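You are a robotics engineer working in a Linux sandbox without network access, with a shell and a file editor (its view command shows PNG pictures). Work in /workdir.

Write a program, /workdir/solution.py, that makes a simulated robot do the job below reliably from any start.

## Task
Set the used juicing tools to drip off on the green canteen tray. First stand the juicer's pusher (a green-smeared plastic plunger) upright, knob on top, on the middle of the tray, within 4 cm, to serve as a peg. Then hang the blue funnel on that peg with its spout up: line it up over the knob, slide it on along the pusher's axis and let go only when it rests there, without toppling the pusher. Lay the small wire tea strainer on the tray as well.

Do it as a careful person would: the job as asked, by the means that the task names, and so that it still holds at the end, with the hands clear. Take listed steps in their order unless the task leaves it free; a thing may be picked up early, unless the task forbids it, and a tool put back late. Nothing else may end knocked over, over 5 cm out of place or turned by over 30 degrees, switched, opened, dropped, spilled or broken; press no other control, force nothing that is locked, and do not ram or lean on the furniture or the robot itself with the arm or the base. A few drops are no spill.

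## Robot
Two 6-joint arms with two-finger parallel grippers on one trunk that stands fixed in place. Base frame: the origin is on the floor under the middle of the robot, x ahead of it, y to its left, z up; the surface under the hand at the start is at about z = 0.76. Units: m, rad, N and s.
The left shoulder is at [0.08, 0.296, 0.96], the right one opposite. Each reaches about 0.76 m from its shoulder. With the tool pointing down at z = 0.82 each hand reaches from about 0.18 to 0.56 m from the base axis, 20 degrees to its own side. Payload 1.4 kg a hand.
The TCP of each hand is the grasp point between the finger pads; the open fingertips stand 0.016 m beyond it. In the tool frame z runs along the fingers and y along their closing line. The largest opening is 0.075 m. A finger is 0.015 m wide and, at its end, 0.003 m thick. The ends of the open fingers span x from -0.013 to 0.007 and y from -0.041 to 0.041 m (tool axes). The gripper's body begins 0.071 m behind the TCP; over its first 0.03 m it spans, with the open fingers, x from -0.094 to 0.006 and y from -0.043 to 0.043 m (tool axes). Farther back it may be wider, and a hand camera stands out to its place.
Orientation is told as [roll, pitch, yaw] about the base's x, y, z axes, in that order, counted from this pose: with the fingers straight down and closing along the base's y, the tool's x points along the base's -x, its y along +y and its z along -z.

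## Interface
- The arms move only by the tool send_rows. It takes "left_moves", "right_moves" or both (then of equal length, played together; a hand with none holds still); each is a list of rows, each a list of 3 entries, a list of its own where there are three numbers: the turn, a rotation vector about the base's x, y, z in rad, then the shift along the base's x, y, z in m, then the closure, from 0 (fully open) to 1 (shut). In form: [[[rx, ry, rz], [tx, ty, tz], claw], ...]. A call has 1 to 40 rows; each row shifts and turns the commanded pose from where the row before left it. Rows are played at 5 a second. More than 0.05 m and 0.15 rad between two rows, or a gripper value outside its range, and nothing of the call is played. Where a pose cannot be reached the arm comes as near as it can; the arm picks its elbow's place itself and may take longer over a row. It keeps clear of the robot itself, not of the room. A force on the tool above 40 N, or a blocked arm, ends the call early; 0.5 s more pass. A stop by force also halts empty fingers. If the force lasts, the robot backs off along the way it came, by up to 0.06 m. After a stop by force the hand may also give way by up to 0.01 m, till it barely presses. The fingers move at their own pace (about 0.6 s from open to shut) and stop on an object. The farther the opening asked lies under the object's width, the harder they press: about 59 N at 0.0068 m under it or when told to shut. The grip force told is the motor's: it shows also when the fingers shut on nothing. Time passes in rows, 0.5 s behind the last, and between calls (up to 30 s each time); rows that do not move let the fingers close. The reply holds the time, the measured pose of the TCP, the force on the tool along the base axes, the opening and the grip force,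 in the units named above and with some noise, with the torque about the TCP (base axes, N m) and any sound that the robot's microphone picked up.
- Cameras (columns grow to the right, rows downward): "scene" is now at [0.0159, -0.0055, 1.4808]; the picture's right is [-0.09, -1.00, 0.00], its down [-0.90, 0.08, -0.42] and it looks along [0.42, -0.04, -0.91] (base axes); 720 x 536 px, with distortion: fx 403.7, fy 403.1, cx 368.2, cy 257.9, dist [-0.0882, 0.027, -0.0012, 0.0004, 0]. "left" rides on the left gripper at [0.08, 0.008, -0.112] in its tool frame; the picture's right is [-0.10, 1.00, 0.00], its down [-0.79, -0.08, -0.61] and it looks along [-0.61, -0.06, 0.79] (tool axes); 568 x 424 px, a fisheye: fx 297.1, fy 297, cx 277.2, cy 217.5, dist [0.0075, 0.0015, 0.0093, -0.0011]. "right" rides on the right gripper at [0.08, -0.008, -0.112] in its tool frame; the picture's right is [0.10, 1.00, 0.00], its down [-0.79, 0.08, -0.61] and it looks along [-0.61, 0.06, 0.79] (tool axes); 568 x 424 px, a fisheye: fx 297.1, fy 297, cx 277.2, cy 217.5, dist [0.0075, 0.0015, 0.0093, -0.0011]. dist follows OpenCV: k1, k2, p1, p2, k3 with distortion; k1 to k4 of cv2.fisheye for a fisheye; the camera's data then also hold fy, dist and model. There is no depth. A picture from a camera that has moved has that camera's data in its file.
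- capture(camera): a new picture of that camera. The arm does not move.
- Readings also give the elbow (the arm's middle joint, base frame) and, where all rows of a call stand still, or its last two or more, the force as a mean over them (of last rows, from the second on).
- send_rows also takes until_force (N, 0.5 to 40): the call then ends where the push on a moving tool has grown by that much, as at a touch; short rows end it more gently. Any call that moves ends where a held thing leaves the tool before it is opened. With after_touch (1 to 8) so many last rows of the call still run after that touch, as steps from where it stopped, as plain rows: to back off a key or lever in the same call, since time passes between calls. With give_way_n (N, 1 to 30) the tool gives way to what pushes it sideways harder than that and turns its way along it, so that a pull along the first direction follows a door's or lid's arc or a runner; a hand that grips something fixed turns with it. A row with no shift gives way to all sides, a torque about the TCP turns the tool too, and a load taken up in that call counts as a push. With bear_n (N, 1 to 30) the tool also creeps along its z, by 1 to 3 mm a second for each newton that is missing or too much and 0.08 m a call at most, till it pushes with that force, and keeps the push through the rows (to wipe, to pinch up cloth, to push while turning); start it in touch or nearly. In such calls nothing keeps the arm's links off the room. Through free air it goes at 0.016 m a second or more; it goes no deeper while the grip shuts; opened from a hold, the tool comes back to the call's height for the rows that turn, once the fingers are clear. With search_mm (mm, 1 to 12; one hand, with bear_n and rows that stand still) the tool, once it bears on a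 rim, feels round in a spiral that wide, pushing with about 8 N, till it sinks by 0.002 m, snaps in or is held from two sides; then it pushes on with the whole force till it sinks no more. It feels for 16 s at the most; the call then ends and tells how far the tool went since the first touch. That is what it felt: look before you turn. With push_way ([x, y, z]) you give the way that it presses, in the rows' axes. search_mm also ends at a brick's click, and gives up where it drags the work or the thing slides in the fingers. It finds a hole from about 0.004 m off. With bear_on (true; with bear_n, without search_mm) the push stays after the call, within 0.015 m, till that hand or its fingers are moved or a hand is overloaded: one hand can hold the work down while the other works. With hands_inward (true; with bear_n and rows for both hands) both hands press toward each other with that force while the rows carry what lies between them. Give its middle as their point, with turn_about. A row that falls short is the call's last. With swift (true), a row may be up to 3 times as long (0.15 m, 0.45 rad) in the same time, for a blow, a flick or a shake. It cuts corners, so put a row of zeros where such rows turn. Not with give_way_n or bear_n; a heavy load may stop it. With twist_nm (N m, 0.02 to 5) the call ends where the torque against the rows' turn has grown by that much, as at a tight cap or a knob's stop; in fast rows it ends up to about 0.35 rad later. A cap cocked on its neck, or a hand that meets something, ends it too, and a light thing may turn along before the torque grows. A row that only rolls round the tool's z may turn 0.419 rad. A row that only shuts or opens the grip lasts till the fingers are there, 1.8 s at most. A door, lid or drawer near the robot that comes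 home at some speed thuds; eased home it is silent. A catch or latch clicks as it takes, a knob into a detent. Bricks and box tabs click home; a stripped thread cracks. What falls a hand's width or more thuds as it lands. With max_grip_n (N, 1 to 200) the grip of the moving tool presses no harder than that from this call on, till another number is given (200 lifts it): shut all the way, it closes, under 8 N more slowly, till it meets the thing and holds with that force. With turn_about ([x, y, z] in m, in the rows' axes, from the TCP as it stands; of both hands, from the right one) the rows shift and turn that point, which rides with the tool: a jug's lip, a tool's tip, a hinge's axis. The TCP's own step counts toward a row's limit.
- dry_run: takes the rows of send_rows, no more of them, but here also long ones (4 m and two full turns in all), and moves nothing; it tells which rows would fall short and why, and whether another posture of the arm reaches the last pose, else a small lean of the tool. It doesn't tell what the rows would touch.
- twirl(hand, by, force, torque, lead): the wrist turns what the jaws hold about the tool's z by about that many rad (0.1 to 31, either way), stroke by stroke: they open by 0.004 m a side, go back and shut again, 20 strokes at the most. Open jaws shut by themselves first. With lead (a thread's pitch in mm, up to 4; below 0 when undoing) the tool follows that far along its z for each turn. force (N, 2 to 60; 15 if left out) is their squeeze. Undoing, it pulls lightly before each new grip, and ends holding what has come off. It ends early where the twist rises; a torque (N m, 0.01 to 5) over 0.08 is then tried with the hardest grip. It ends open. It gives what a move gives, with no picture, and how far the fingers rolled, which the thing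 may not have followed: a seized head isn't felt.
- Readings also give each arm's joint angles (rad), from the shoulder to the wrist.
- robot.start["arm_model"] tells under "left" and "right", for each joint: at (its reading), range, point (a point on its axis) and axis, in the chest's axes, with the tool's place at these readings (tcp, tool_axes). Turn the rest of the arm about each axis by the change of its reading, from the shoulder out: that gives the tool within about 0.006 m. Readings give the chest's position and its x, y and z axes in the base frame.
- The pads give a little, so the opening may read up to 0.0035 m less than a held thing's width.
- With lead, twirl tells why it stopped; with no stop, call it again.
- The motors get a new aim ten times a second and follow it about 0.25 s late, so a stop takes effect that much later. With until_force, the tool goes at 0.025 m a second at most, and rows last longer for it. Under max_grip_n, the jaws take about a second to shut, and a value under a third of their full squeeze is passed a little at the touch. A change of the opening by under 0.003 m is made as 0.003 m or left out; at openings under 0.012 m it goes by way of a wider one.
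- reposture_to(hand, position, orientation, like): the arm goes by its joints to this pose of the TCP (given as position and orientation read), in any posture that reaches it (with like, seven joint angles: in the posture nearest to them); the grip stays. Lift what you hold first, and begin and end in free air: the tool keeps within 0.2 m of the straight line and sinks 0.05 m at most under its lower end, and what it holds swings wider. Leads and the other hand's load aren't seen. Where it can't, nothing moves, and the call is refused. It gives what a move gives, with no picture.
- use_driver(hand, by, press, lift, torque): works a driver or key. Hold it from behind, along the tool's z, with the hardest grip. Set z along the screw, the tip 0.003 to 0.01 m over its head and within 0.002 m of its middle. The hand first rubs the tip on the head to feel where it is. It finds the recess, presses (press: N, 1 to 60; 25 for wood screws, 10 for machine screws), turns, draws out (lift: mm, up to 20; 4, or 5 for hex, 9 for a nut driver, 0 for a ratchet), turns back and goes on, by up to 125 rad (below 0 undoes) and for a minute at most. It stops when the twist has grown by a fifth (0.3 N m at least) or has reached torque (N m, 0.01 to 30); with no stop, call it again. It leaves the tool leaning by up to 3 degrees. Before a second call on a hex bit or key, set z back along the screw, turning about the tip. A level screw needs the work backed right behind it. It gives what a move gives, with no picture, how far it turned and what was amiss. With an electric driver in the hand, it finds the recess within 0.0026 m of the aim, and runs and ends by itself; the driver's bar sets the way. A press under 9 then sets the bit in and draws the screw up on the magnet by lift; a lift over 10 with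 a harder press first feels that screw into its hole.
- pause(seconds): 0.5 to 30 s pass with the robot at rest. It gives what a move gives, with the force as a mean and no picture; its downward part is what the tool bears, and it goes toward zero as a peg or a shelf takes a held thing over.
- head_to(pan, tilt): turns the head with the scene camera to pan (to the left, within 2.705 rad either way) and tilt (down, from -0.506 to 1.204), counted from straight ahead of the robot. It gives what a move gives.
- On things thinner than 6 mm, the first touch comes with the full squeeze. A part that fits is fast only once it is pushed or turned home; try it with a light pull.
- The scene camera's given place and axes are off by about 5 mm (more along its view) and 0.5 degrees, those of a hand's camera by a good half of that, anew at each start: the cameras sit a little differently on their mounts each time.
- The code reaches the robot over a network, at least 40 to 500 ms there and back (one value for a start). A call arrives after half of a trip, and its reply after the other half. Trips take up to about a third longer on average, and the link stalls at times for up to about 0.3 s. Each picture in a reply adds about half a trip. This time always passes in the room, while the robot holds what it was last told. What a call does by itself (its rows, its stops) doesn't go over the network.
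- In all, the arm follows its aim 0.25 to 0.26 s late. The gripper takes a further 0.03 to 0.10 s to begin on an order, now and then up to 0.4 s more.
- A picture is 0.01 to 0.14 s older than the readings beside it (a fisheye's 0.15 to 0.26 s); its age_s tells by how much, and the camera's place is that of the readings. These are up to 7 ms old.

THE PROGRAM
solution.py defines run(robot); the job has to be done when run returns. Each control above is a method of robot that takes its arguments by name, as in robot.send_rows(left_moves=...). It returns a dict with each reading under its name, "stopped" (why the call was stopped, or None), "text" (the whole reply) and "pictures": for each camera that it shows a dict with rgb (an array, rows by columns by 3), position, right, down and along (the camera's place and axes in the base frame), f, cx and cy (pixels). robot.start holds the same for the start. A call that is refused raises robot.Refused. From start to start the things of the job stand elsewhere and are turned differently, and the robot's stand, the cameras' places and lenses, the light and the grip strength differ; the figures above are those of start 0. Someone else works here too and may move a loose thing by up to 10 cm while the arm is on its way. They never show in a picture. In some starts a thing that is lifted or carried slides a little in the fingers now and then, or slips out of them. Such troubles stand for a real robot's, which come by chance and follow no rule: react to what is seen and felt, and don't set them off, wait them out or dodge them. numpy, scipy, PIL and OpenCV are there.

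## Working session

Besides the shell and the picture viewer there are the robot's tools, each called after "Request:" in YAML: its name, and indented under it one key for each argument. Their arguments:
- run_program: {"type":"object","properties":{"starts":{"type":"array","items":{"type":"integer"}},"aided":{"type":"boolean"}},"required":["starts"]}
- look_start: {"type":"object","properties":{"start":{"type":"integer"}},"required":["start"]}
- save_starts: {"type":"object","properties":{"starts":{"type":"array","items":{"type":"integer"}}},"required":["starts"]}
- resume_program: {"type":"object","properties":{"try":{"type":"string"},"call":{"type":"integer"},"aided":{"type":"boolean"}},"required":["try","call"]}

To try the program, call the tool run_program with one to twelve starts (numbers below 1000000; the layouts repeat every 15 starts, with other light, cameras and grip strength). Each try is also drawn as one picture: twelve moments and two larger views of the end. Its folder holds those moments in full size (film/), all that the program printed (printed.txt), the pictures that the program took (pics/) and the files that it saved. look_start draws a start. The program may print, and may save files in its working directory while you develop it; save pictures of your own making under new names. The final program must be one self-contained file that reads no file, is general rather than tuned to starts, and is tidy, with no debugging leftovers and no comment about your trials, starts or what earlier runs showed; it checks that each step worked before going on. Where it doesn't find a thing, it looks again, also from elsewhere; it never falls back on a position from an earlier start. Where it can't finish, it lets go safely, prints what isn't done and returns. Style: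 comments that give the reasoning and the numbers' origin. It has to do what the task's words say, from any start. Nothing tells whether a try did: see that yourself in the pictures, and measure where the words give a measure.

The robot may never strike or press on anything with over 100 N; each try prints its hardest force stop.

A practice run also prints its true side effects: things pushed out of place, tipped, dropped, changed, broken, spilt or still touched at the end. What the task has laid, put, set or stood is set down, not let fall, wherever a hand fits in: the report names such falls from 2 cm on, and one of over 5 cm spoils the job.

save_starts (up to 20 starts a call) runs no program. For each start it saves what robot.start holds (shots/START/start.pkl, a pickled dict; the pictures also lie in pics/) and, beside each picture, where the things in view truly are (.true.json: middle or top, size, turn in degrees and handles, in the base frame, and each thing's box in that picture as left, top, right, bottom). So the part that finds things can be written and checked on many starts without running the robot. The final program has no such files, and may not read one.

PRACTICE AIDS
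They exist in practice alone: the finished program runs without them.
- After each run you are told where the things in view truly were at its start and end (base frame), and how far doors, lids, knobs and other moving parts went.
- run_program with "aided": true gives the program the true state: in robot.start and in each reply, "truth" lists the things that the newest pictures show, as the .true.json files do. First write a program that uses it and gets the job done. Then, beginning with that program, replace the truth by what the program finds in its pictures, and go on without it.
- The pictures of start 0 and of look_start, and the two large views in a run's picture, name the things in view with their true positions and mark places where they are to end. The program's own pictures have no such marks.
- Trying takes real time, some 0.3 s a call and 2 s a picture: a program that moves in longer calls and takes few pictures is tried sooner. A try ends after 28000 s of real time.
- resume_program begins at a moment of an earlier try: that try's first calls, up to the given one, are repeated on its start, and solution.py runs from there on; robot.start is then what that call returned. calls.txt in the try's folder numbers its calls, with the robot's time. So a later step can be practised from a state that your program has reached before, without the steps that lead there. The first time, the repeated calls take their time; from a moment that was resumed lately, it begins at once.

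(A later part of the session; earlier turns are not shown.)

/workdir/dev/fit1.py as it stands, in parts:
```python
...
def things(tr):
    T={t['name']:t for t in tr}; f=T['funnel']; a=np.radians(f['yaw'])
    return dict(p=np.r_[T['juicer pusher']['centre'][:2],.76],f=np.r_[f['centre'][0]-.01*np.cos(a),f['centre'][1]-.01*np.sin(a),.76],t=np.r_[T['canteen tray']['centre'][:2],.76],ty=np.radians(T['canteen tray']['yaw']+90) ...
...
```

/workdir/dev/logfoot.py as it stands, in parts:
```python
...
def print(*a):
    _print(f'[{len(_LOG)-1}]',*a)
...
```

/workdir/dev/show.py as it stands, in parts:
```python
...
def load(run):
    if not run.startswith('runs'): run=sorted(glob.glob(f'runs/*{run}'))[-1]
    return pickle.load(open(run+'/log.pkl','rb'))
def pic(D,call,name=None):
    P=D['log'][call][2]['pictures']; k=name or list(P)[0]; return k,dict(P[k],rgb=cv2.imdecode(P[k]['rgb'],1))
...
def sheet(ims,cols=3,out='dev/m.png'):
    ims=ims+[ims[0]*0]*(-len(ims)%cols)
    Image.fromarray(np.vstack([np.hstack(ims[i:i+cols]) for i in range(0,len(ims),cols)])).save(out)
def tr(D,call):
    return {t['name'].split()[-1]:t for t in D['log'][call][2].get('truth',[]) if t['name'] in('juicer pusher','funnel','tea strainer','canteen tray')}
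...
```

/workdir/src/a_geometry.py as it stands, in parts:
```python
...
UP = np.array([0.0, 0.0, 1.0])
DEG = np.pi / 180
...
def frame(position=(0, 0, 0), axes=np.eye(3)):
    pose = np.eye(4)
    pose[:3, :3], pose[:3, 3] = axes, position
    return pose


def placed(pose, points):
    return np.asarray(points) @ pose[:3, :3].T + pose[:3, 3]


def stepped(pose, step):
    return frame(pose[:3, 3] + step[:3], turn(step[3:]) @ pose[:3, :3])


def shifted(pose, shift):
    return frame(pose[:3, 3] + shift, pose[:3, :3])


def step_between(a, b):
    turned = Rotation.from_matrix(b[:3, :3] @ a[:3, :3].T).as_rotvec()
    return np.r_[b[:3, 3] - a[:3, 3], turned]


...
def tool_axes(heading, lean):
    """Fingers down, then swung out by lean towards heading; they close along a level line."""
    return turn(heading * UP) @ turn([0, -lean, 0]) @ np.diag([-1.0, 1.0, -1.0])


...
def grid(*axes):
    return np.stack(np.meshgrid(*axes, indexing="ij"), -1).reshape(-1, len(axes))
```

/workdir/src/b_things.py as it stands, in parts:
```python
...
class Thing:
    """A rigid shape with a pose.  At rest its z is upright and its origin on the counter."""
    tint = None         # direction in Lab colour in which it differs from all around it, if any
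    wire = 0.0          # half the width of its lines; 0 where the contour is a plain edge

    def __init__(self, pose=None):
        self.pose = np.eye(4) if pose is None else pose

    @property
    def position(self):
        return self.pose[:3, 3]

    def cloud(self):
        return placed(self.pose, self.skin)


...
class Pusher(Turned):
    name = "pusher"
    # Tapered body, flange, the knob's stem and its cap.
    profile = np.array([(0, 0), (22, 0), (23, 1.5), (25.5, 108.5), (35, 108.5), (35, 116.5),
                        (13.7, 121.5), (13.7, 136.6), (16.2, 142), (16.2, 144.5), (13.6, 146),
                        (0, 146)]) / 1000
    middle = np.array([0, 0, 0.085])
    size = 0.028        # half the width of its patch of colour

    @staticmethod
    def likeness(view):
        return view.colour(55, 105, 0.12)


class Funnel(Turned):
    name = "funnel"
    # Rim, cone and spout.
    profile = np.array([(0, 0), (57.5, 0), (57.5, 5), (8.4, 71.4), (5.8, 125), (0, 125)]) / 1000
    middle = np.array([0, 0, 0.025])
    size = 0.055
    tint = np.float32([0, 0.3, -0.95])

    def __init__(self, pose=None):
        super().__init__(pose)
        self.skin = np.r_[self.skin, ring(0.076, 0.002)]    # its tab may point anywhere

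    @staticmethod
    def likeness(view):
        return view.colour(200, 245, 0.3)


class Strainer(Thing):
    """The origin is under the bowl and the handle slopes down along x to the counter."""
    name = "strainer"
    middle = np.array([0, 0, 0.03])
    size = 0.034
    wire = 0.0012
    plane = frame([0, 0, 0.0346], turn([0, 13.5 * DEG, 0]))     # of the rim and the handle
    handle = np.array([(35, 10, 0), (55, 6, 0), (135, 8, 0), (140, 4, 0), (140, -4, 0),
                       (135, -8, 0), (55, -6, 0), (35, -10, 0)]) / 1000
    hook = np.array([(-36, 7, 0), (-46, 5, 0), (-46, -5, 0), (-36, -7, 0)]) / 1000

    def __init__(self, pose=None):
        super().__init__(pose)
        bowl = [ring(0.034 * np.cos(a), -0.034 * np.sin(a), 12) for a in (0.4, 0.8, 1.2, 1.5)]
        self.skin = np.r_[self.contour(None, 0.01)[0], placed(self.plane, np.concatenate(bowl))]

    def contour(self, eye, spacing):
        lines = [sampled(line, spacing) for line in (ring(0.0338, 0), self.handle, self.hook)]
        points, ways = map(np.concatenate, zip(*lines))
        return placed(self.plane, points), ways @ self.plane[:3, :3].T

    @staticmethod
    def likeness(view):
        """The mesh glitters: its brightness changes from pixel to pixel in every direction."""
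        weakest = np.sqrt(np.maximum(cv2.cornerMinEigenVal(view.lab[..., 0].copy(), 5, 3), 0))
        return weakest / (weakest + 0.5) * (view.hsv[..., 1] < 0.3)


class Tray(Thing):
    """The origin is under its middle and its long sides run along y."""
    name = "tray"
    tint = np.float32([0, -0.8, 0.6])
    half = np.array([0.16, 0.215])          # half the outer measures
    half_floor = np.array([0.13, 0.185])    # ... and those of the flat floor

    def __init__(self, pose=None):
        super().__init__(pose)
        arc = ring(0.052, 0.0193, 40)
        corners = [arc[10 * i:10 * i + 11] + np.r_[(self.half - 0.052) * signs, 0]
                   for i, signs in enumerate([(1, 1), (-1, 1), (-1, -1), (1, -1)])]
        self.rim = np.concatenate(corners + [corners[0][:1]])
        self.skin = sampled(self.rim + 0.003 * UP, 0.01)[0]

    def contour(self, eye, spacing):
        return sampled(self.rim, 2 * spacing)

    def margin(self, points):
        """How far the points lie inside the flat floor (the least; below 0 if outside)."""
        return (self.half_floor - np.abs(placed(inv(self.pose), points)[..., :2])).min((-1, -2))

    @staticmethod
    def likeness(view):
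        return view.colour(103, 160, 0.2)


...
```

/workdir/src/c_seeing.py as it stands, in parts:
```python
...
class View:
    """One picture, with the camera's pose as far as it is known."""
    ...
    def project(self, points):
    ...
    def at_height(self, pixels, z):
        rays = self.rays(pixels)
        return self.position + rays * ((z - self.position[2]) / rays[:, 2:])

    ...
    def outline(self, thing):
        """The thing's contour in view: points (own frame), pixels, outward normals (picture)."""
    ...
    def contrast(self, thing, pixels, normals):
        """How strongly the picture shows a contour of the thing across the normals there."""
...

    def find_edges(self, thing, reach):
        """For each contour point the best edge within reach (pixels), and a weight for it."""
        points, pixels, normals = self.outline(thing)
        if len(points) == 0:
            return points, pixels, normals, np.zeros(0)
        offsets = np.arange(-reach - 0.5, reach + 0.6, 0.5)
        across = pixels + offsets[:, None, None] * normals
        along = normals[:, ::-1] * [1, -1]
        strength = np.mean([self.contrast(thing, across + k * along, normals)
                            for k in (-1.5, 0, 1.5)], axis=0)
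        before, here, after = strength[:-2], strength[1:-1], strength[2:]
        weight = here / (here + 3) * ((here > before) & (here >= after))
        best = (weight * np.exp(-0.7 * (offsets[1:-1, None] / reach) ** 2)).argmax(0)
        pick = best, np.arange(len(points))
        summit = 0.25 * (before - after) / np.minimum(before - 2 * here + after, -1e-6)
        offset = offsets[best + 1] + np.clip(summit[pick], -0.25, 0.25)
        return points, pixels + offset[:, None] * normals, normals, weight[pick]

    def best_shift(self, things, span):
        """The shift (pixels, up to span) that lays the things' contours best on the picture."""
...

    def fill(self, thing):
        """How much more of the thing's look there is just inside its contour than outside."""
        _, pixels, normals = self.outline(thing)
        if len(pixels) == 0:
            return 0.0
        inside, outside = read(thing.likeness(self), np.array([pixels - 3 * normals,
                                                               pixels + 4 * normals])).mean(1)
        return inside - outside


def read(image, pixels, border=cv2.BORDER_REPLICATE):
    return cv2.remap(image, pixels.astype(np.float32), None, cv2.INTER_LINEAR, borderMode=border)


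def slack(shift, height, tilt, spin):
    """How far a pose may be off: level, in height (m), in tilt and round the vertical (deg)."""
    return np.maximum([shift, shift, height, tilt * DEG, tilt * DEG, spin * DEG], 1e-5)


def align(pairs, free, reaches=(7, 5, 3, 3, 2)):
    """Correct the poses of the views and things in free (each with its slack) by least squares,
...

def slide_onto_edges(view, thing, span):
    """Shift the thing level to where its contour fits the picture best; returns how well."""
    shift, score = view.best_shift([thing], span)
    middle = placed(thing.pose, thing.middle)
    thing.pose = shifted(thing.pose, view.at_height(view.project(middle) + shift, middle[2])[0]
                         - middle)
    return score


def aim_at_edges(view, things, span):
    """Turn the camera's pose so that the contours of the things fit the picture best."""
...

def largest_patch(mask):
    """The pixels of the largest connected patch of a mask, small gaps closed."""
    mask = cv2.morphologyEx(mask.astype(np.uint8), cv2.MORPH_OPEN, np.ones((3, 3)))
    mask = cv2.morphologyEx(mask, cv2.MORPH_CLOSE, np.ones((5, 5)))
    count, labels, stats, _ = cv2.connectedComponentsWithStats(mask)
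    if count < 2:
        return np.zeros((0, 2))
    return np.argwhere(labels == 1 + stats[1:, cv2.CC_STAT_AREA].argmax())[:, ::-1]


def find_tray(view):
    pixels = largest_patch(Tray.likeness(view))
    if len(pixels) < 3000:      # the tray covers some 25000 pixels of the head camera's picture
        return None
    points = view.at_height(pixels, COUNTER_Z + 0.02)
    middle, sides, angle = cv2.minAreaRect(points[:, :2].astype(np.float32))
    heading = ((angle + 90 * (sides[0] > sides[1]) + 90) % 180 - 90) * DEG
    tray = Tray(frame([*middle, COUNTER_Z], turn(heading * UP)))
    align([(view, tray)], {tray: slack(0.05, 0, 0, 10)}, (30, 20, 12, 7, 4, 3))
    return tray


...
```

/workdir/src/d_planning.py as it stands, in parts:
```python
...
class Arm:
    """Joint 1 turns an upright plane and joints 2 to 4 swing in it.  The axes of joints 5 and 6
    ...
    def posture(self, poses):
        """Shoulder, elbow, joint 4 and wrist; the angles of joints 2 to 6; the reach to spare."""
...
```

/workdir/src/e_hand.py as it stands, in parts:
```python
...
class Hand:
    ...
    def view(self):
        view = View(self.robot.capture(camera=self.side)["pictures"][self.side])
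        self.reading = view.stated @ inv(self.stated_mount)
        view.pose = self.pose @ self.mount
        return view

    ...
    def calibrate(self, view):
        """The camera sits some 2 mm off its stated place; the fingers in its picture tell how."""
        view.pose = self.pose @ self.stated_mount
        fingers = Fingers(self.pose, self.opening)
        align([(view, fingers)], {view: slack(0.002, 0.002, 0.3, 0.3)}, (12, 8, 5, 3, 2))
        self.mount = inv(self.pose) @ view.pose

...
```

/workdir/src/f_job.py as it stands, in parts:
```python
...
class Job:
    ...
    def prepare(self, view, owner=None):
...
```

```bash
cd /workdir && cat > dev/hist.py <<'E'
"""hist.py RUN lo hi: per call readings and truth"""
exec(open('dev/show.py').read().split("if __name__=='__main__':\n    D=load")[0])
D=load(sys.argv[1])
for i in range(int(sys.argv[2]),int(sys.argv[3])+1):
    n,kw,r=D['log'][i]
    if n=='capture': print(i,'cap',kw['camera']); continue
    side='left' if 'left_moves' in kw else 'right'; rows=kw.get(side+'_moves',[])
    T=tr(D,i); P=np.array(r[side+'_position']); k=min((k for k in T if k!='tray'),key=lambda k:norm(T[k]['centre']-P+[0,0,.04]),default=None)
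    print(i,r['t'],side[0],len(rows),'d',(np.sum([x[1] for x in rows],0)*1e3).round(1),'r',(np.sum([x[0] for x in rows],0)/DEG).round(1),'pos',(P*1e3).round(1),'F',r[side+'_ft_force'],'w',r[side+'_grip_width'],k and f"{k[0]}{T[k]['centre']} {T[k]['tilt']}",r['stopped'] or '')
E
python3 dev/hist.py 005_start1 7 26; python3 dev/show.py 005_start1 ev 5 30 | cut -c1-200;  echo; python3 dev/hist.py 005_start11 49 54;  python3 dev/show.py 005_start11 ev 49 54; python3 -c "
exec(open('dev/show.py').read().split(\"if __name__=='__main__':\n    D=load\")[0])
D=load('005_start1'); print(D['log'][17][2]['text'])"
```

```text
7 cap left
8 21.5 l 6 d [ 34.4  -1.3 -17.1] r [ 0.8 -1.6 -0.3] pos [670.2 215.2 915.8] F [-5.4, 0.6, 0.7] w 0.075 p[0.694, 0.216, 0.833] 0 
9 23.4 l 3 d [0. 0. 0.] r [0. 0. 0.] pos [671.1 215.6 916.4] F [-5.6, -0.1, 1.3] w 0.06 p[0.694, 0.216, 0.833] 0 
10 cap left
11 26.2 l 5 d [ 24.7   1.1 -15.3] r [ 0.1  0.3 -0. ] pos [697.6 217.2 905.7] F [-6.4, 1.0, 0.3] w 0.06 p[0.694, 0.216, 0.833] 0 
12 27.9 l 3 d [-2.4 -0.6 -4.5] r [-0.1  1.1 -0.1] pos [695.7 217.  900.6] F [-12.9, 1.8, -0.1] w 0.06 p[0.694, 0.216, 0.833] 0 
13 cap left
14 30.3 l 3 d [-0.5 -1.3  0.7] r [-0.1  0.  -0. ] pos [695.7 216.8 900.9] F [-3.3, 0.4, 0.1] w 0.06 p[0.694, 0.216, 0.833] 0 
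15 31.9 l 3 d [-1.  -1.   0.8] r [-0.1  0.1  0. ] pos [695.6 216.4 900.9] F [-2.3, -0.5, 0.3] w 0.06 p[0.694, 0.216, 0.833] 0 
16 33.7 l 3 d [0. 0. 0.] r [0. 0. 0.] pos [694.2 216.4 899.6] F [-5.1, 0.9, 0.5] w 0.0309 p[0.694, 0.217, 0.833] 1 
17 36.1 l 7 d [ 0.  0. 40.] r [0. 0. 0.] pos [689.3 216.7 910.4] F [-1.0, 0.2, -3.4] w 0.0309 p[0.687, 0.217, 0.836] 2 
18 cap left
19 44.4 l 21 d [-263.9 -289.6   -1.7] r [ -6.   -6.7 -59.9] pos [428.6 -65.8 924.2] F [-3.3, 3.4, 0.3] w 0.0309 p[0.431, -0.076, 0.851] 8 
20 cap left
21 cap scene
22 cap right
23 49.1 l 6 d [ 11.5 -23.4  16.6] r [ 7.7  2.4 -0.7] pos [441.  -94.2 947.3] F [-3.6, 3.1, -1.6] w 0.0309 p[0.442, -0.097, 0.873] 1 
24 50.9 l 3 d [-1.5  4.7 -6.2] r [1.2 0.8 0.8] pos [441.4 -91.  945. ] F [-1.1, 0.6, -1.2] w 0.0309 p[0.441, -0.093, 0.87] 0 
25 52.5 l 3 d [-1.9  1.5 -4. ] r [0.4 0.5 0.3] pos [440.6 -89.2 942.2] F [-0.2, 0.6, 0.0] w 0.0309 p[0.441, -0.09, 0.868] 0 
26 54.1 l 3 d [-1.  -0.3 -1.2] r [-0.3  0.3 -0.2] pos [439.3 -88.8 940.2] F [1.4, -0.5, 0.3] w 0.0309 p[0.439, -0.089, 0.866] 0 
5 FIT0 survey p[-2, 3, 0] f[-1, 2, 0] s[-1, 3, 0] sup t0.99 p0.96 f0.95 s0.47 | t0.94 p0.97 f0.94 s0.86 | t0.97 f0.88 s0.47
5 found strainer [0.302 0.271 0.76 ] 0.53
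5 plan left 0.054 0.124 lean 60 head 0 -60
5 route [[0.252, 0.351, 1.071], [0.529, 0.219, 1.004], [0.639, 0.219, 0.934]] 0.015
7 FIT1 look pusher p[1, 2, 0] f[-1, 2, 0] s[-1, 3, 0] sup p0.97
10 FIT2 look pusher p[1, 2, 0] f[-1, 2, 0] s[-1, 3, 0] sup p0.86
13 FIT3 look pusher p[1, 2, 0] f[-1, 2, 0] s[-1, 3, 0] sup p0.88
16 width 0.0309
18 FIT4 look pusher p[-11, 2, 8] f[-1, 2, 0] s[-1, 3, 0] sup p0.52
18 width 0.0309 grip [ -15.    2.    2.   -5. -150.    1.]
18 route [[0.58, 0.169, 0.946], [0.433, -0.073, 0.94], [0.433, -0.073, 0.94]] 0.003
22 FIT5 look pusher t[-1, 2, 0] p[3, -8, 6] f[-1, 3, 0] s[-2, 1, 0] sup t1.0 p0.89 | t0.98 p0.94 f0.68 s0.57 | t0.98 p0.85 f0.84 s0.42
22 width 0.0309 slid [ 16.  -2.   2.  36. 208. -33.]

49 cap right
50 79.3 r 21 d [ 181.8  396.6 -173.2] r [ 15.  -16.9  22.9] pos [426.5 155.6 905.1] F [-2.6, -5.0, 1.2] w 0.0749 f[0.418, 0.183, 0.822] 0 
51 cap right
52 82.2 r 8 d [-30.9 -35.5  37.3] r [0. 0. 0.] pos [396.1 122.6 931.4] F [4.0, 3.7, -0.3] w 0.0749 f[0.409, 0.174, 0.822] 0 
53 83.5 l 3 d [0. 0. 0.] r [0. 0. 0.] pos [ 255.8  340.  1077.7] F [-0.8, -0.7, -2.2] w 0.0749 s[0.3, 0.21, 0.784] 0 
54 84.8 l 3 d [ 0. -0.  0.] r [-0.  0. -0.] pos [ 255.8  340.  1077.8] F [-1.3, -0.8, -2.0] w 0.0749 s[0.3, 0.21, 0.784] 0 
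49 FIT7 after p[1, 5, 0] f[1, 8, 0] s[0, 6, 0] sup t0.9 p0.95 f0.84 s0.59 | t0.13 p0.24 f0.15 s0.22 | t1.0 p0.75 f0.88 s0.42
49 plan right 0.057 0.024 lean 50 head 50 0
49 route [[0.424, 0.161, 0.894]] 0.025
51 FIT8 look funnel p[1, 5, 0] f[52, 5, 0] s[0, 5, 0] sup t0.65 s0.33
53 route [[0.25, 0.35, 1.07]] 0.015
t: 36.1
left_position: [0.6893, 0.2167, 0.9104]
left_orientation: [-0.026, -0.965, 0.024]
left_ft_force: [-1.0, 0.2, -3.4]
left_mean force: [-0.43, 0.74, -4.43]
left_torque: [0.04, -0.07, 0.0]
left_grip_width: 0.0309
left_finger_force: 52.0
left_joint angles: [0.157, 0.841, 0.0, 1.18, 0.162, 1.695, 0.105]
left_elbow: [0.2742, 0.266, 1.1358]
right_position: [0.2415, -0.2412, 1.0713]
right_orientation: [-0.007, -0.49, 0.431]
right_ft_force: [1.1, -1.0, 0.8]
right_mean force: [1.05, 0.5, 0.77]
right_torque: [-0.02, -0.04, -0.07]
right_grip_width: 0.075
right_finger_force: 0.1
right_joint angles: [0.291, -0.508, 0.0, 1.852, 1.311, 1.511, -0.124]
right_elbow: [-0.044, -0.3309, 1.1909]
left joints allow a turn about the tool's z of: [2.094, -1.92]
chest position: [0.0001, 0.0, 0.9598]
chest axes: [[1.0, 0.0, 0.0], [0.0, 1.0, 0.0], [0.0, 0.0, 1.0]]
head pan, tilt: [0.089, 1.049]
```

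```bash
cd /workdir && python3 dev/show.py 005_start0 ev 60 172 | cut -c1-220; python3 dev/hist.py 005_start0 94 111; python3 dev/hist.py 005_start5 36 45
```

```text
63 FIT10 look funnel p[-2, 2, 0] f[-4, 4, 0] s[-4, 6, 0] sup t0.62 f0.9 s0.8
66 width 0.0168
68 FIT11 look funnel p[-2, 2, 0] f[-8, 6, 0] s[-4, 1, 0] sup t0.48 f0.96 s0.82
68 width 0.0168 grip [-1. -1. -1.  6. -0.  8.]
68 route [[0.362, 0.187, 0.911], [0.388, -0.091, 1.054], [0.388, -0.141, 1.024]] 0.017
72 FIT12 look funnel t[-10, 6, 0] p[1, 1, 0] f[-3, 2, -10] s[-7, 4, 0] sup t0.01 f0.92 s0.2 | t0.98 p0.45 f0.73 s0.33 | t0.35 p0.54 f0.59 s0.32
72 width 0.0168 slid [-1. -2.  0. 23. -8.  7.]
81 FIT13 look funnel t[-11, 5, 0] p[-2, 3, 0] f[-2, 2, -14] s[-8, 6, 0] sup t0.27 f0.92 s0.25 | t0.96 p0.47 f0.59 s0.52 | t0.33 p0.52 f0.69 s0.28
81 width 0.0168 slid [  1.   1.   0. -11.   7.  -2.]
87 FIT14 look funnel t[-12, 6, 0] p[-2, 3, 0] f[1, 2, -18] s[-9, 6, 0] sup t0.25 f0.92 s0.21 | t0.97 p0.68 f0.58 s0.52 | t0.34 p0.52 f0.75 s0.25
87 width 0.0168 slid [-1. -1. -0. 12. -7.  5.]
110 lowered [ 10.7  10.4   7.8   6.8   4.4   2.5   0.8  -1.6  -4.   -6.4  -7.1  -8.9
 -11.3 -12.9 -15.1 -16.6] width 0.0168 p[0.391, -0.141, 0.837]0 f[0.394, -0.149, 0.916]3
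114 route [[0.273, -0.182, 1.036], [0.24, -0.24, 1.07], [0.24, -0.24, 1.07]] 0.022
118 FIT15 after p[-2, 3, 0] f[2, 4, -15] s[-9, 6, 0] sup t0.33 p0.31 f0.27 s0.15 | t0.07 p0.52 f0.1 s0.15 | t0.17 p0.17 f0.06 s0.09
118 places 273
118 plan right 0.037 0.033 lean 20 head 95 -15
118 place [ 0.075  0.135  0.004 -0.     0.     2.88 ]
118 route [[0.237, 0.167, 0.839]] 0.025
120 FIT16 look strainer t[-12, 6, 0] p[-2, 3, 0] f[2, 4, -15] s[-8, 8, 0] sup s0.71
123 FIT17 look strainer t[-12, 6, 0] p[-2, 3, 0] f[2, 4, -15] s[-7, -1, 0] sup s0.65
130 FIT18 look strainer t[-12, 6, 0] p[-2, 3, 0] f[2, 4, -15] s[-7, -2, 0] sup s0.82
133 width 0.0168
135 FIT19 look strainer t[-12, 6, 0] p[-2, 3, 0] f[2, 4, -15] s[-5, -3, 1] sup s0.93
135 width 0.0168 grip [ -0.  -0.  -1.  12. -16.  10.]
135 route [[0.236, 0.175, 0.817], [0.338, 0.068, 0.851], [0.388, 0.018, 0.821]] 0.025
139 FIT20 look strainer t[-12, 6, 0] p[-1, 6, 0] f[-1, 4, -15] s[-7, 9, -8] sup t0.46 p0.29 f0.43 s0.97 | t0.79 p0.18 f0.75 s0.68 | t0.36 p0.56 f0.54 s0.34
139 width 0.0168 slid [-0.  0.  2.  4. 56. -8.]
148 FIT21 look strainer t[-13, 6, 0] p[-1, 7, 0] f[-1, 5, -15] s[-4, 10, -10] sup t0.51 p0.29 f0.6 s0.96 | t0.81 p0.15 f0.72 s0.02 | t0.37 p0.55 f0.57 s0.7
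148 width 0.0168 slid [ 0. -0.  0. 21. -3. -5.]
171 lowered [ 11.1   9.    6.8   4.8   3.5   0.7  -1.1  -3.2  -5.3  -7.8  -9.1 -11.5
 -13.2 -15.4 -16.6 -18.8] width 0.0168 p[0.391, -0.141, 0.837]0 f[0.394, -0.151, 0.914]3
94 137.9 r 4 d [  0.    0.  -18.2] r [0. 0. 0.] pos [ 390.5 -141.5  987.6] F [0.6, 0.7, 2.3] w 0.0168 f[0.393, -0.149, 0.946] 3 
95 139.2 r 3 d [ 0.  0. -2.] r [0. 0. 0.] pos [ 391.4 -141.4  987.3] F [0.0, -0.4, 2.4] w 0.0168 f[0.394, -0.149, 0.946] 3 
96 140.6 r 3 d [ 0.  0. -2.] r [0. 0. 0.] pos [ 390.5 -141.6  984.7] F [-0.6, 0.8, 0.7] w 0.0168 f[0.393, -0.149, 0.944] 3 
97 142.0 r 3 d [ 0.  0. -2.] r [0. 0. 0.] pos [ 391.4 -141.4  983.7] F [1.0, 0.7, 1.6] w 0.0168 f[0.394, -0.149, 0.943] 3 
98 143.3 r 3 d [ 0.  0. -2.] r [0. 0. 0.] pos [ 391.4 -141.6  981.3] F [-0.9, 0.4, 1.7] w 0.0168 f[0.394, -0.149, 0.94] 3 
99 144.6 r 3 d [ 0.  0. -2.] r [0. 0. 0.] pos [ 391.  -141.9  979.4] F [-0.2, -0.4, 1.1] w 0.0168 f[0.393, -0.149, 0.938] 3 
100 145.9 r 3 d [ 0.  0. -2.] r [0. 0. 0.] pos [ 391.7 -141.4  977.7] F [-0.9, 0.4, 2.7] w 0.0168 f[0.394, -0.149, 0.936] 3 
101 147.2 r 3 d [ 0.  0. -2.] r [0. 0. 0.] pos [ 391.5 -141.2  975.3] F [0.4, 0.3, 2.0] w 0.0168 f[0.394, -0.149, 0.934] 3 
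102 148.6 r 3 d [ 0.  0. -2.] r [0. 0. 0.] pos [ 391.8 -141.7  972.9] F [-0.6, 0.5, 0.0] w 0.0168 f[0.394, -0.149, 0.932] 3 
103 149.9 r 3 d [ 0.  0. -2.] r [0. 0. 0.] pos [ 391.7 -141.3  970.5] F [-0.2, 0.3, 1.2] w 0.0168 f[0.394, -0.149, 0.93] 3 
104 151.2 r 3 d [ 0.  0. -2.] r [0. 0. 0.] pos [ 392.5 -141.1  969.8] F [0.0, -0.8, 2.0] w 0.0168 f[0.395, -0.149, 0.929] 3 
105 152.6 r 3 d [ 0.  0. -2.] r [0. 0. 0.] pos [ 392.3 -141.5  968. ] F [-0.6, 0.3, 1.0] w 0.0168 f[0.395, -0.149, 0.927] 3 
106 154.0 r 3 d [ 0.  0. -2.] r [0. 0. 0.] pos [ 392.3 -141.2  965.6] F [-0.4, 0.7, 2.3] w 0.0168 f[0.395, -0.149, 0.925] 3 
107 155.3 r 3 d [ 0.  0. -2.] r [0. 0. 0.] pos [ 392.2 -141.5  964. ] F [0.0, -0.1, 1.4] w 0.0168 f[0.394, -0.149, 0.923] 3 
108 156.6 r 3 d [ 0.  0. -2.] r [0. 0. 0.] pos [ 391.9 -141.3  961.8] F [0.6, -0.3, 1.8] w 0.0168 f[0.395, -0.149, 0.921] 3 
109 158.0 r 3 d [ 0.  0. -2.] r [0. 0. 0.] pos [ 391.7 -141.9  960.3] F [-0.9, 0.0, 2.3] w 0.0168 f[0.394, -0.149, 0.919] 3 
110 159.3 r 3 d [ 0.  0. -2.] r [0. 0. 0.] pos [ 391.8 -141.8  957.4] F [-0.5, -0.5, 1.3] w 0.0168 f[0.394, -0.149, 0.916] 3 
111 160.7 r 3 d [0. 0. 2.] r [0. 0. 0.] pos [ 391.8 -141.6  957.5] F [-1.5, -0.3, -0.5] w 0.0168 f[0.394, -0.149, 0.916] 3 
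36 cap right
37 51.1 l 4 d [  2.1   0.7 -12.3] r [0.3 0.3 0. ] pos [443.7 -83.1 931. ] F [0.0, -1.8, -0.1] w 0.0308 p[0.437, -0.091, 0.87] 1 
38 52.5 l 4 d [  0.9   1.1 -11.4] r [ 0.5  0.7 -0. ] pos [443.7 -82.8 919.9] F [-2.6, 2.5, -0.4] w 0.0308 p[0.436, -0.09, 0.858] 0 
39 53.6 l 3 d [ 0.9  0.9 -0.3] r [-0.1  0.1 -0.1] pos [444.7 -81.9 919.8] F [-2.2, 1.6, -0.1] w 0.0308 p[0.437, -0.089, 0.858] 0 
40 55.0 l 4 d [  0.    0.  -12.2] r [0. 0. 0.] pos [445.8 -82.1 910.7] F [0.1, 0.1, 0.9] w 0.0308 p[0.438, -0.09, 0.849] 0 
41 56.2 l 3 d [ 0.  0. -2.] r [0. 0. 0.] pos [445.7 -82.2 906.9] F [0.4, -0.3, 0.8] w 0.0308 p[0.438, -0.09, 0.845] 0 
42 57.4 l 3 d [ 0.  0. -2.] r [0. 0. 0.] pos [445.7 -82.1 906.4] F [-0.7, 0.4, 1.0] w 0.0308 p[0.438, -0.089, 0.845] 0 
43 58.6 l 3 d [ 0.  0. -2.] r [0. 0. 0.] pos [445.9 -82.1 905.9] F [-0.2, -0.4, 0.9] w 0.0308 p[0.438, -0.09, 0.844] 0 
44 59.8 l 3 d [0. 0. 2.] r [0. 0. 0.] pos [445.8 -81.7 905.5] F [0.0, -1.0, 0.2] w 0.0308 p[0.438, -0.089, 0.844] 0 
45 61.1 l 3 d [0. 0. 0.] r [0. 0. 0.] pos [447.2 -83.2 906.7] F [-0.5, -0.5, 1.2] w 0.0601 p[0.438, -0.089, 0.837] 0 
```

```bash
cd /workdir && cat > dev/lag.py <<'E'
exec(open('dev/show.py').read().split("if __name__=='__main__':\n    D=load")[0]); exec(open('src/d_planning.py').read())
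def rd(r,side): return frame(r[side+'_position'],Rotation.from_euler('xyz',r[side+'_orientation']).as_matrix()@tool_axes(0,0))
def qs(A,p):
    J,a,s=A.posture(p[None]); o=J[0,0]-A.base; x=p[:3,0]; n=np.cross(UP,o/norm(o)); a=a[0].copy(); a[4]*=np.sign(x@n)
    return np.r_[np.arctan2(o[1],o[0]),a]
def table(run):
    D=load(run); L=D['log']; out=[]
    for side in('left','right'):
        A=Arm(L[0][2],side); aim=rd(L[0][2],side); qa0=qs(A,aim); q0=qa0
        for i,(n,kw,r) in enumerate(L):
            if side+'_moves' not in kw: continue
            for x in kw[side+'_moves']: aim=stepped(aim,np.r_[x[1],x[0]])
            p=rd(r,side); qa,q=qs(A,aim),qs(A,p)
            out.append((side,i,qa-qa0,q-q0,qa-q,step_between(p,aim),r[side+'_finger_force']>5,q,norm(p[:2,3]-A.base[:2]))); qa0,q0=qa,q
    return out
if __name__=='__main__':
  for s in (0,1,2,4,5,11):
    T=table(f'005_start{s}')
    for side in('left','right'):
        line=f'{s} {side[0]} '
        for j in range(6):
            for sg in(1,-1):
                v=[t[4][j]*1e3 for t in T if t[0]==side and sg*t[3][j]>.008]
                line+=f'{np.median(v):4.0f}±{np.std(v):2.0f} ' if len(v)>1 else '    -   '
            line+='|'
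        print(line)
  for t in table('005_start1')[:22]: print(t[1],'da',(t[2]*1e3).round().astype(int),'dq',(t[3]*1e3).round().astype(int),'lag',(t[4]*1e3).round().astype(int),(t[5][:3]*1e3).round().astype(int),int(t[6]))
E
python3 dev/lag.py; python3 dev/show.py 005_start1 fits 3 4 5
```

```text
0 l   10± 3   -1± 1 |   9± 5    1±13 |  19±11   -3± 5 |  -5± 9  -26± 9 |    -     -7± 6 |   9±11   -4± 3 |
0 r    7± 2    2± 3 |  19± 6  -10± 8 |   2± 7  -17± 7 |   2± 6  -10± 8 |   6± 5   -6± 6 |   4± 7   -6± 5 |
1 l   -2± 5  -10± 5 |  11± 7  -14± 9 |   7± 8   -6±10 |   3± 9  -12± 9 |   5± 7   -4± 6 |   1± 5  -10± 6 |
1 r     -       -   |    -       -   |    -       -   |    -       -   |    -       -   |    -       -   |
2 l   -1± 5   -6± 6 |  17± 7   -4±10 |   0± 8  -11±12 |  -2± 9  -13± 9 |   5± 7   -3± 4 |   2± 5   -4± 4 |
2 r     -       -   |    -       -   |    -       -   |    -       -   |    -       -   |    -       -   |
4 l    5± 4   -7± 5 |  12± 6  -11±11 |   5± 7   -8± 8 |   7± 8  -10± 8 |   5± 2   -9± 3 |   6± 6   -5± 3 |
4 r    6± 5   -7± 2 |  14± 3    4±10 |  -3± 5  -21± 8 |  13± 7   -9± 9 |   6± 6   -8± 3 |   6± 6   -2± 6 |
5 l   10± 5    5± 4 |   5± 7  -18±14 |  10± 9   -7±10 |   2±11  -18±12 |   2± 5   -7± 3 |  13± 6    6± 4 |
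5 r     -       -   |    -       -   |    -       -   |    -       -   |    -       -   |    -       -   |
11 l    6± 4   -6± 3 |  13± 7   -3± 8 |   1±10   -8±12 |   7± 7   -8±11 |   7± 6   -7± 5 |  -2± 8   -7± 5 |
11 r    5± 2  -11± 5 |  10± 5  -12± 6 |   7± 9   -9± 8 |   6± 9   -5± 5 |   6± 5    2± 8 |   2± 7   -5± 7 |
1 da [ 284 -441 -368  573 -198  696] dq [ 284 -434 -369  572 -193  691] lag [ 0 -8  1  1 -4  4] [-1 -1  1] 0
6 da [ -457   896  -146 -1522   340  -832] dq [ -460   874  -132 -1509   343  -832] lag [  3  15 -13 -11  -7   5] [ 5  0 -1] 0
8 da [   6  142 -146  -24    0   22] dq [   4  144 -149  -23   -3   17] lag [  4  13 -10 -12  -4   9] [ 4  2 -1] 0
9 da [0 0 0 0 0 0] dq [ 0  1 -2 -3  0  5] lag [ 4 11 -9 -8 -4  4] [ 3  1 -2] 0
11 da [   9  121 -156   41   -8    6] dq [  10  114 -149   22   -4   10] lag [  4  18 -16  10  -7   1] [ 1  1 -6] 0
12 da [ 0  4 -3 18 -4 -3] dq [ 2  6 -5 17 -9  0] lag [  2  16 -15  11  -3  -1] [ 1  1 -6] 0
14 da [-2 -2  0  3  1 -2] dq [ 0  0  0  1 -2  1] lag [  0  15 -15  13   0  -4] [ 0 -1 -5] 0
15 da [-2 -4  4  2  1 -2] dq [-1  0  0  0  1  0] lag [ -2  10 -11  15   0  -6] [-1 -1 -5] 0
16 da [0 0 0 0 0 0] dq [ 0  0 -1 11  0  0] lag [ -1  10 -10   5   0  -6] [ 1 -1 -3] 1
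17 da [  0 -42 -88 130   0   0] dq [ -1  -3 -80 140   0   0] lag [ -1 -28 -18  -6   1  -7] [ 6 -1 26] 1
19 da [-539 -433  824 -514 -456  227] dq [-532 -464  821 -491 -449  220] lag [ -8   2 -15 -28  -6   0] [ 2 -9 10] 1
23 da [ -41   79 -304  361   61   53] dq [ -44   80 -314  346   50   52] lag [ -4   1  -6 -13   5   1] [ 2 -4  4] 1
24 da [ 0 -1  9 15 15 -3] dq [ 2  0  0 13  9  1] lag [ -6   1   4 -12  11  -3] [ 0 -2  0] 1
25 da [-2  0  9  1  6 -4] dq [-2  0  3  7 12  0] lag [ -6   1   9 -18   4  -6] [-1 -2 -1] 1
26 da [ 1  0  6 -6 -7 -3] dq [-1  1  4  1 -1 -1] lag [ -4   0  11 -26  -1  -8] [-1 -3  0] 1
27 da [ 1  0  2 -8 -5 -2] dq [ 0  0  5 -7 -2 -1] lag [ -3   0   8 -26  -4 -10] [-1 -3  1] 1
28 da [ 1  0 -3  0 -3 -1] dq [ 1  1 -1 -4 -2 -8] lag [ -3  -1   7 -23  -5  -3] [ 0 -3  2] 1
32 da [  2  14  16 -24  -1  10] dq [  1   8  15 -21   0   1] lag [ -2   6   7 -26  -6   6] [ 0 -3 -1] 1
33 da [ 0  5  2 -2 -1  9] dq [  0   7   7 -10  -2  12] lag [ -2   5   2 -18  -5   3] [ 1 -3  0] 1
34 da [ 0 -1 -5  8  1 -3] dq [ 2  0  0  0 -1  1] lag [-3  3 -4 -9 -2 -1] [ 0 -3  2] 1
35 da [-1 -2 -5  8  3 -4] dq [-2 -1  0  8  2 -4] lag [ -2   2  -9 -10  -2  -1] [ 2 -4  4] 1
36 da [ 1  0 -6  0  0  0] dq [ 0  0 -3  3  1  0] lag [ -2   2 -12 -13  -2  -1] [ 3 -5  6] 1
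```

View /workdir/dev/m.png

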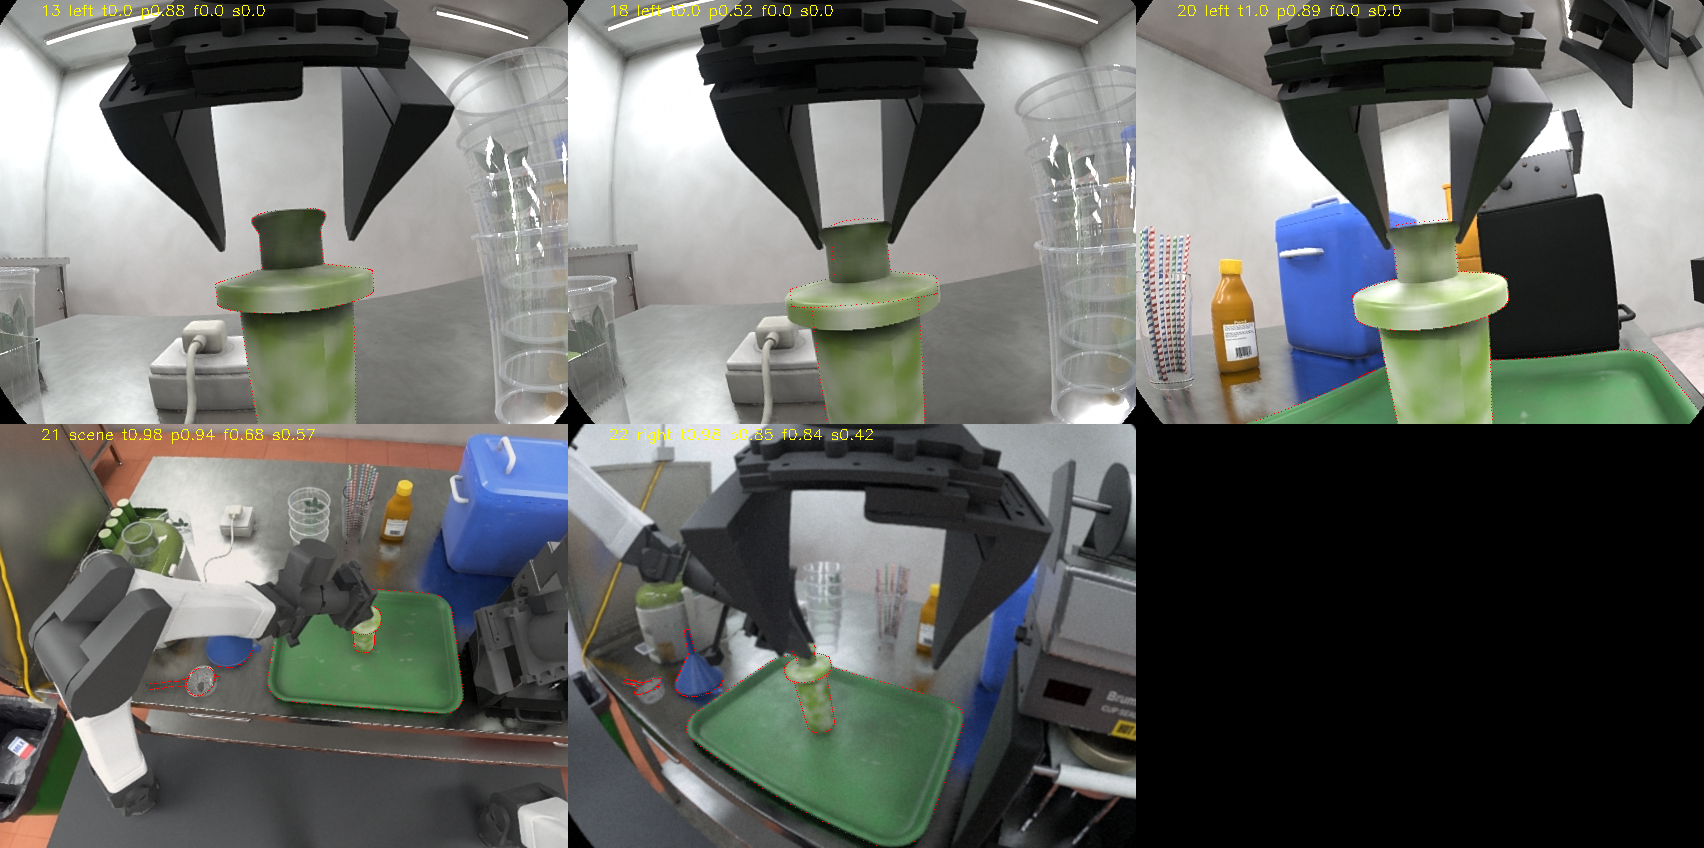

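```bash
cd /workdir && python3 - <<'E'
p='src/c_seeing.py'; s=open(p).read()
a=s.index('    def find_edges('); b=s.index('    def fill(')
s=s[:a]+'''    def best_shift(self, thing, span):
        """The shift (pixels, up to span) that lays the contour best on the picture, and the
        match there: 0 for no edge at all, towards 1 for a sharp one all along."""
        _, pixels, normals = self.outline(thing)
        if len(pixels) == 0:
            return np.zeros(2), 0.0
        steps = 1.5 * np.arange(-(span // 1.5), span // 1.5 + 1)
        shifts, stride = grid(steps, steps), 1 + len(pixels) // 150
        moved, normals = pixels[::stride] + shifts[:, None], normals[::stride]
        # An edge that crosses the contour is no evidence for it.
        strength = np.maximum(self.contrast(thing, moved, normals)
                              - self.contrast(Thing, moved, normals[:, ::-1] * [1, -1]), 0)
        match = (strength / (strength + 2)).sum(1) / max(len(normals), 30)
        best = np.argmax(match * (1 - 0.15 * (norm(shifts, axis=1) / (span + 1)) ** 2))
        return shifts[best], match[best]

    def match(self, thing):
        return self.best_shift(thing, 0)[1]

    def find_edges(self, thing, reach):
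        """For each contour point the best edge within reach (pixels), and a weight for it.

        Over a long reach single points go astray, so the contour is first shifted as a whole.
        """
        points, pixels, normals = self.outline(thing)
        if len(points) == 0:
            return points, pixels, normals, np.zeros(0)
        belief = 1
        if reach > 8:
            shift, match = self.best_shift(thing, reach)
            pixels, reach, belief = pixels + shift, reach // 4 + 1, match > 0.7 * thing.least_match
        offsets = np.arange(-reach - 0.5, reach + 0.6, 0.5)
        across = pixels + offsets[:, None, None] * normals
        along = normals[:, ::-1] * [1, -1]
        strength = np.mean([self.contrast(thing, across + k * along, normals)
                            for k in (-1.5, 0, 1.5)], axis=0)
        before, here, after = strength[:-2], strength[1:-1], strength[2:]
        weight = belief * here / (here + 3) * ((here > before) & (here >= after))
        best = (weight * np.exp(-0.7 * (offsets[1:-1, None] / reach) ** 2)).argmax(0)
        pick = best, np.arange(len(points))
        summit = 0.25 * (before - after) / np.minimum(before - 2 * here + after, -1e-6)
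        offset = offsets[best + 1] + np.clip(summit[pick], -0.25, 0.25)
        return points, pixels + offset[:, None] * normals, normals, weight[pick]

    def support(self, thing):
        """The share of the contour in view that lies on an edge."""
        points, edges, normals, weight = self.find_edges(thing, 3)
        miss = ((self.project(placed(thing.pose, points)) - edges) * normals).sum(1)
        return np.sum((np.abs(miss) < 1.1) & (weight > 0.25)) / max(len(points), 40)

'''+s[b:]
a=s.index('def slide_onto_edges('); b=s.index('def largest_patch(')
s=s[:a]+'''def slide_onto_edges(view, thing, span):
    """Shift the thing level to where its contour fits the picture best; returns the match."""
    shift, match = view.best_shift(thing, span)
    middle = placed(thing.pose, thing.middle)
    thing.pose = shifted(thing.pose, view.at_height(view.project(middle) + shift, middle[2])[0]
                         - middle)
    return match


'''+s[b:]
s=s.replace("(30, 20, 12, 7, 4, 3))","(30, 30, 15, 8, 8, 4, 3))")
open(p,'w').write(s)
p='src/b_things.py'; s=open(p).read()
s=s.replace('''    wire = 0.0  ''','''    least_match = 0.0   # a contour that matches the picture worse than this is in the wrong place
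    wire = 0.0  ''')
s=s.replace('''    size = 0.028 ''','''    least_match = 0.42
    size = 0.028 ''').replace('''    size = 0.055
''','''    least_match = 0.42
    size = 0.055
''').replace('''    size = 0.034
''','''    least_match = 0.2
    size = 0.034
''').replace('''    tint = np.float32([0, -0.8, 0.6])
''','''    least_match = 0.15
    tint = np.float32([0, -0.8, 0.6])
''')
open(p,'w').write(s)
p='src/e_hand.py'; s=open(p).read()
s=s.replace("(12, 8, 5, 3, 2))","(8, 8, 5, 3, 2))")
open(p,'w').write(s)
E
cat > dev/rig.py <<'E'
"""offline rig: rebuilds views of recorded fits"""
import pickle,sys,glob,time
exec(open('dev/show.py').read().split("if __name__=='__main__':\n    D=load")[0])
for f in sorted(glob.glob('src/[d-z]_*.py')): exec(open(f).read())
def dbg(*a): pass
def record(*a): pass
class Fake:
    def __init__(s,D):
        s.D=D; s.start=dict(D['log'][0][2]); s.start['pictures']={k:pic(D,0,k)[1] for k in s.start['pictures']}; s.calls={}
    def at(s,f):
        s.calls={pic(s.D,v['call'])[0]:v['call'] for v in f['views']}
    def capture(s,camera):
        return dict(pictures={camera:pic(s.D,s.calls[camera])[1]})
KIND={'pusher':Pusher,'funnel':Funnel,'strainer':Strainer,'tray':Tray}
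def opening(D,call,side):
    while side+'_grip_width' not in D['log'][call][2]: call-=1
    return D['log'][call][2][side+'_grip_width']
def views_of(D,f):
    """views with recorded poses and masks, and the things"""
    job=Job(Fake(D)); job.robot.at(f); job.things={KIND[n]:KIND[n](p) for n,p in f['things'].items()}; out={}
    for h in job.hands:
        pose,h.reading,h.aim=f['hands'][h.side]; h.error=inv(h.reading)@pose; h.opening=opening(D,f['call'],h.side)
    for v in f['views']:
        k,p=pic(D,v['call']); V=View(p); V.pose=v['pose']; V.call=v['call']
        out[k]=job.prepare(V,next((h for h in job.hands if h.side==k),None))
    return job,out
E
cat > dev/t4.py <<'E'
exec(open('dev/rig.py').read())
rng=np.random.default_rng(0); R={}
for run in sorted(glob.glob('runs/005*')):
    D=load(run)
    for f in D['fits']:
        if not f['tag'].startswith('look') or len(f['views'])>1: continue
        job,V=views_of(D,f); v=list(V.values())[0]; kind=KIND[f['tag'].split()[1]]; t=job.things[kind]; p0=t.pose; v.solids=[]
        if v.support(t)<.55: continue
        good=(v.match(t),v.support(t)); bad=[]; back=[]
        for k in range(5):
            a=rng.uniform(0,6.3); d=rng.uniform(.03,.09) if k<3 else .008
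            t.pose=stepped(p0,np.r_[d*np.cos(a),d*np.sin(a),0,0,0,rng.normal()*(.15 if k<3 else .04)*(kind is Strainer)])
            align([(v,t)],{t:slack(.01,.005,1.5,5*(kind is Strainer))},(30,12,6,4,3,2))
            e=norm(step_between(p0,t.pose)[:3])
            if k>=3: back.append(e)
            elif e>.012: bad.append((v.match(t),v.support(t)))
        R.setdefault(kind.name,[]).append((*good,*np.max(bad+[(0,0)],0),max(back)*1e3))
for k,r in R.items():
    r=np.array(r); print(k,len(r))
    for j,n in enumerate(['match','support','false match','false support','back mm']): print('  ',n,np.sort(r[:,j]).round(2))
E
time python3 dev/t4.py
```

```text
pusher 23
   match [0.63 0.64 0.66 0.67 0.68 0.69 0.69 0.69 0.7  0.71 0.71 0.71 0.71 0.72 0.72 0.73 0.73 0.74 0.74 0.75 0.76 0.77 0.77]
   support [0.84 0.86 0.87 0.89 0.9  0.9  0.91 0.92 0.93 0.93 0.93 0.93 0.95 0.97 0.97 0.97 0.97 0.98 0.98 0.99 1.   1.   1.  ]
   false match [0.09 0.1  0.1  0.1  0.1  0.13 0.15 0.15 0.15 0.17 0.17 0.19 0.19 0.2  0.2  0.23 0.26 0.26 0.4  0.41 0.41 0.44 0.45]
   false support [0.15 0.18 0.19 0.2  0.2  0.22 0.25 0.25 0.25 0.25 0.27 0.3  0.35 0.41 0.42 0.43 0.47 0.49 0.5  0.5  0.56 0.59 0.61]
   back mm [0.01 0.02 0.05 0.05 0.05 0.06 0.09 0.09 0.19 0.22 0.25 0.26 0.29 0.29 0.32 0.4  0.44 0.62 0.62 0.66 0.69 1.41 2.03]
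funnel 24
   match [0.55 0.64 0.65 0.65 0.65 0.66 0.66 0.67 0.67 0.68 0.69 0.69 0.71 0.71 0.71 0.72 0.72 0.73 0.73 0.73 0.73 0.74 0.76 0.76]
   support [0.74 0.75 0.8  0.82 0.83 0.83 0.85 0.86 0.87 0.87 0.88 0.88 0.88 0.89 0.89 0.9  0.9  0.9  0.91 0.91 0.93 0.93 0.94 0.96]
   false match [0.01 0.01 0.01 0.01 0.01 0.02 0.02 0.02 0.02 0.02 0.02 0.03 0.03 0.03 0.03 0.04 0.04 0.04 0.05 0.05 0.05 0.09 0.42 0.54]
   false support [0.   0.   0.01 0.02 0.02 0.03 0.03 0.04 0.04 0.04 0.04 0.05 0.05 0.05 0.05 0.06 0.06 0.09 0.09 0.09 0.1  0.17 0.49 0.76]
   back mm [0.01 0.02 0.02 0.02 0.03 0.03 0.04 0.09 0.1  0.1  0.1  0.12 0.12 0.15 0.17 0.19 0.22 0.23 0.33 0.4  0.43 0.44 0.6  0.68]
strainer 24
   match [0.36 0.42 0.42 0.45 0.45 0.47 0.48 0.49 0.5  0.5  0.52 0.53 0.54 0.54 0.54 0.56 0.56 0.57 0.57 0.58 0.63 0.63 0.64 0.76]
   support [0.56 0.56 0.6  0.63 0.65 0.66 0.68 0.68 0.69 0.71 0.71 0.73 0.75 0.75 0.76 0.77 0.77 0.8  0.81 0.82 0.82 0.83 0.9  0.93]
   false match [0.03 0.06 0.06 0.13 0.13 0.14 0.15 0.18 0.18 0.18 0.18 0.19 0.19 0.2  0.22 0.23 0.23 0.26 0.28 0.29 0.29 0.29 0.42 0.45]
   false support [0.08 0.1  0.13 0.15 0.22 0.24 0.27 0.3  0.3  0.31 0.33 0.33 0.37 0.42 0.43 0.46 0.47 0.49 0.5  0.5  0.54 0.57 0.67 0.67]
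   back mm [ 0.77  1.57  2.5   2.73  2.76  2.78  2.96  3.26  3.63  4.18  4.41  5.2   5.28  5.29  5.74  5.85  6.56  6.68  6.77  7.68  8.33  8.34 10.56 14.43]
real	0m25.197s
user	0m26.214s
sys	0m0.677s
```

```bash
cd /workdir && cat > dev/t5.py <<'E'
exec(open('dev/rig.py').read())
ims=[]
for run in sorted(glob.glob('runs/005*')):
    D=load(run); F=[f for f in D['fits'] if f['tag']=='look strainer']
    for f in (F[0],F[2],F[4]):
        v=f['views'][0]; k,p=pic(D,v['call']); px=v['out']['strainer']; c=(px.min(0)+px.max(0))/2; S=2
        im=cv2.resize(cv2.getRectSubPix(p['rgb'],(140,230),tuple(map(float,c))),None,fx=S,fy=S,interpolation=cv2.INTER_CUBIC)
        for q in (px-c+[69.5,114.5]+.5)*S:
            if 0<=q[0]<im.shape[1] and 0<=q[1]<im.shape[0]: im[int(q[1]),int(q[0])]=(255,0,0)
        ims.append(im[::-1,::-1])
sheet(ims,6)
E
python3 dev/t5.py
```

```text
(no output)
```

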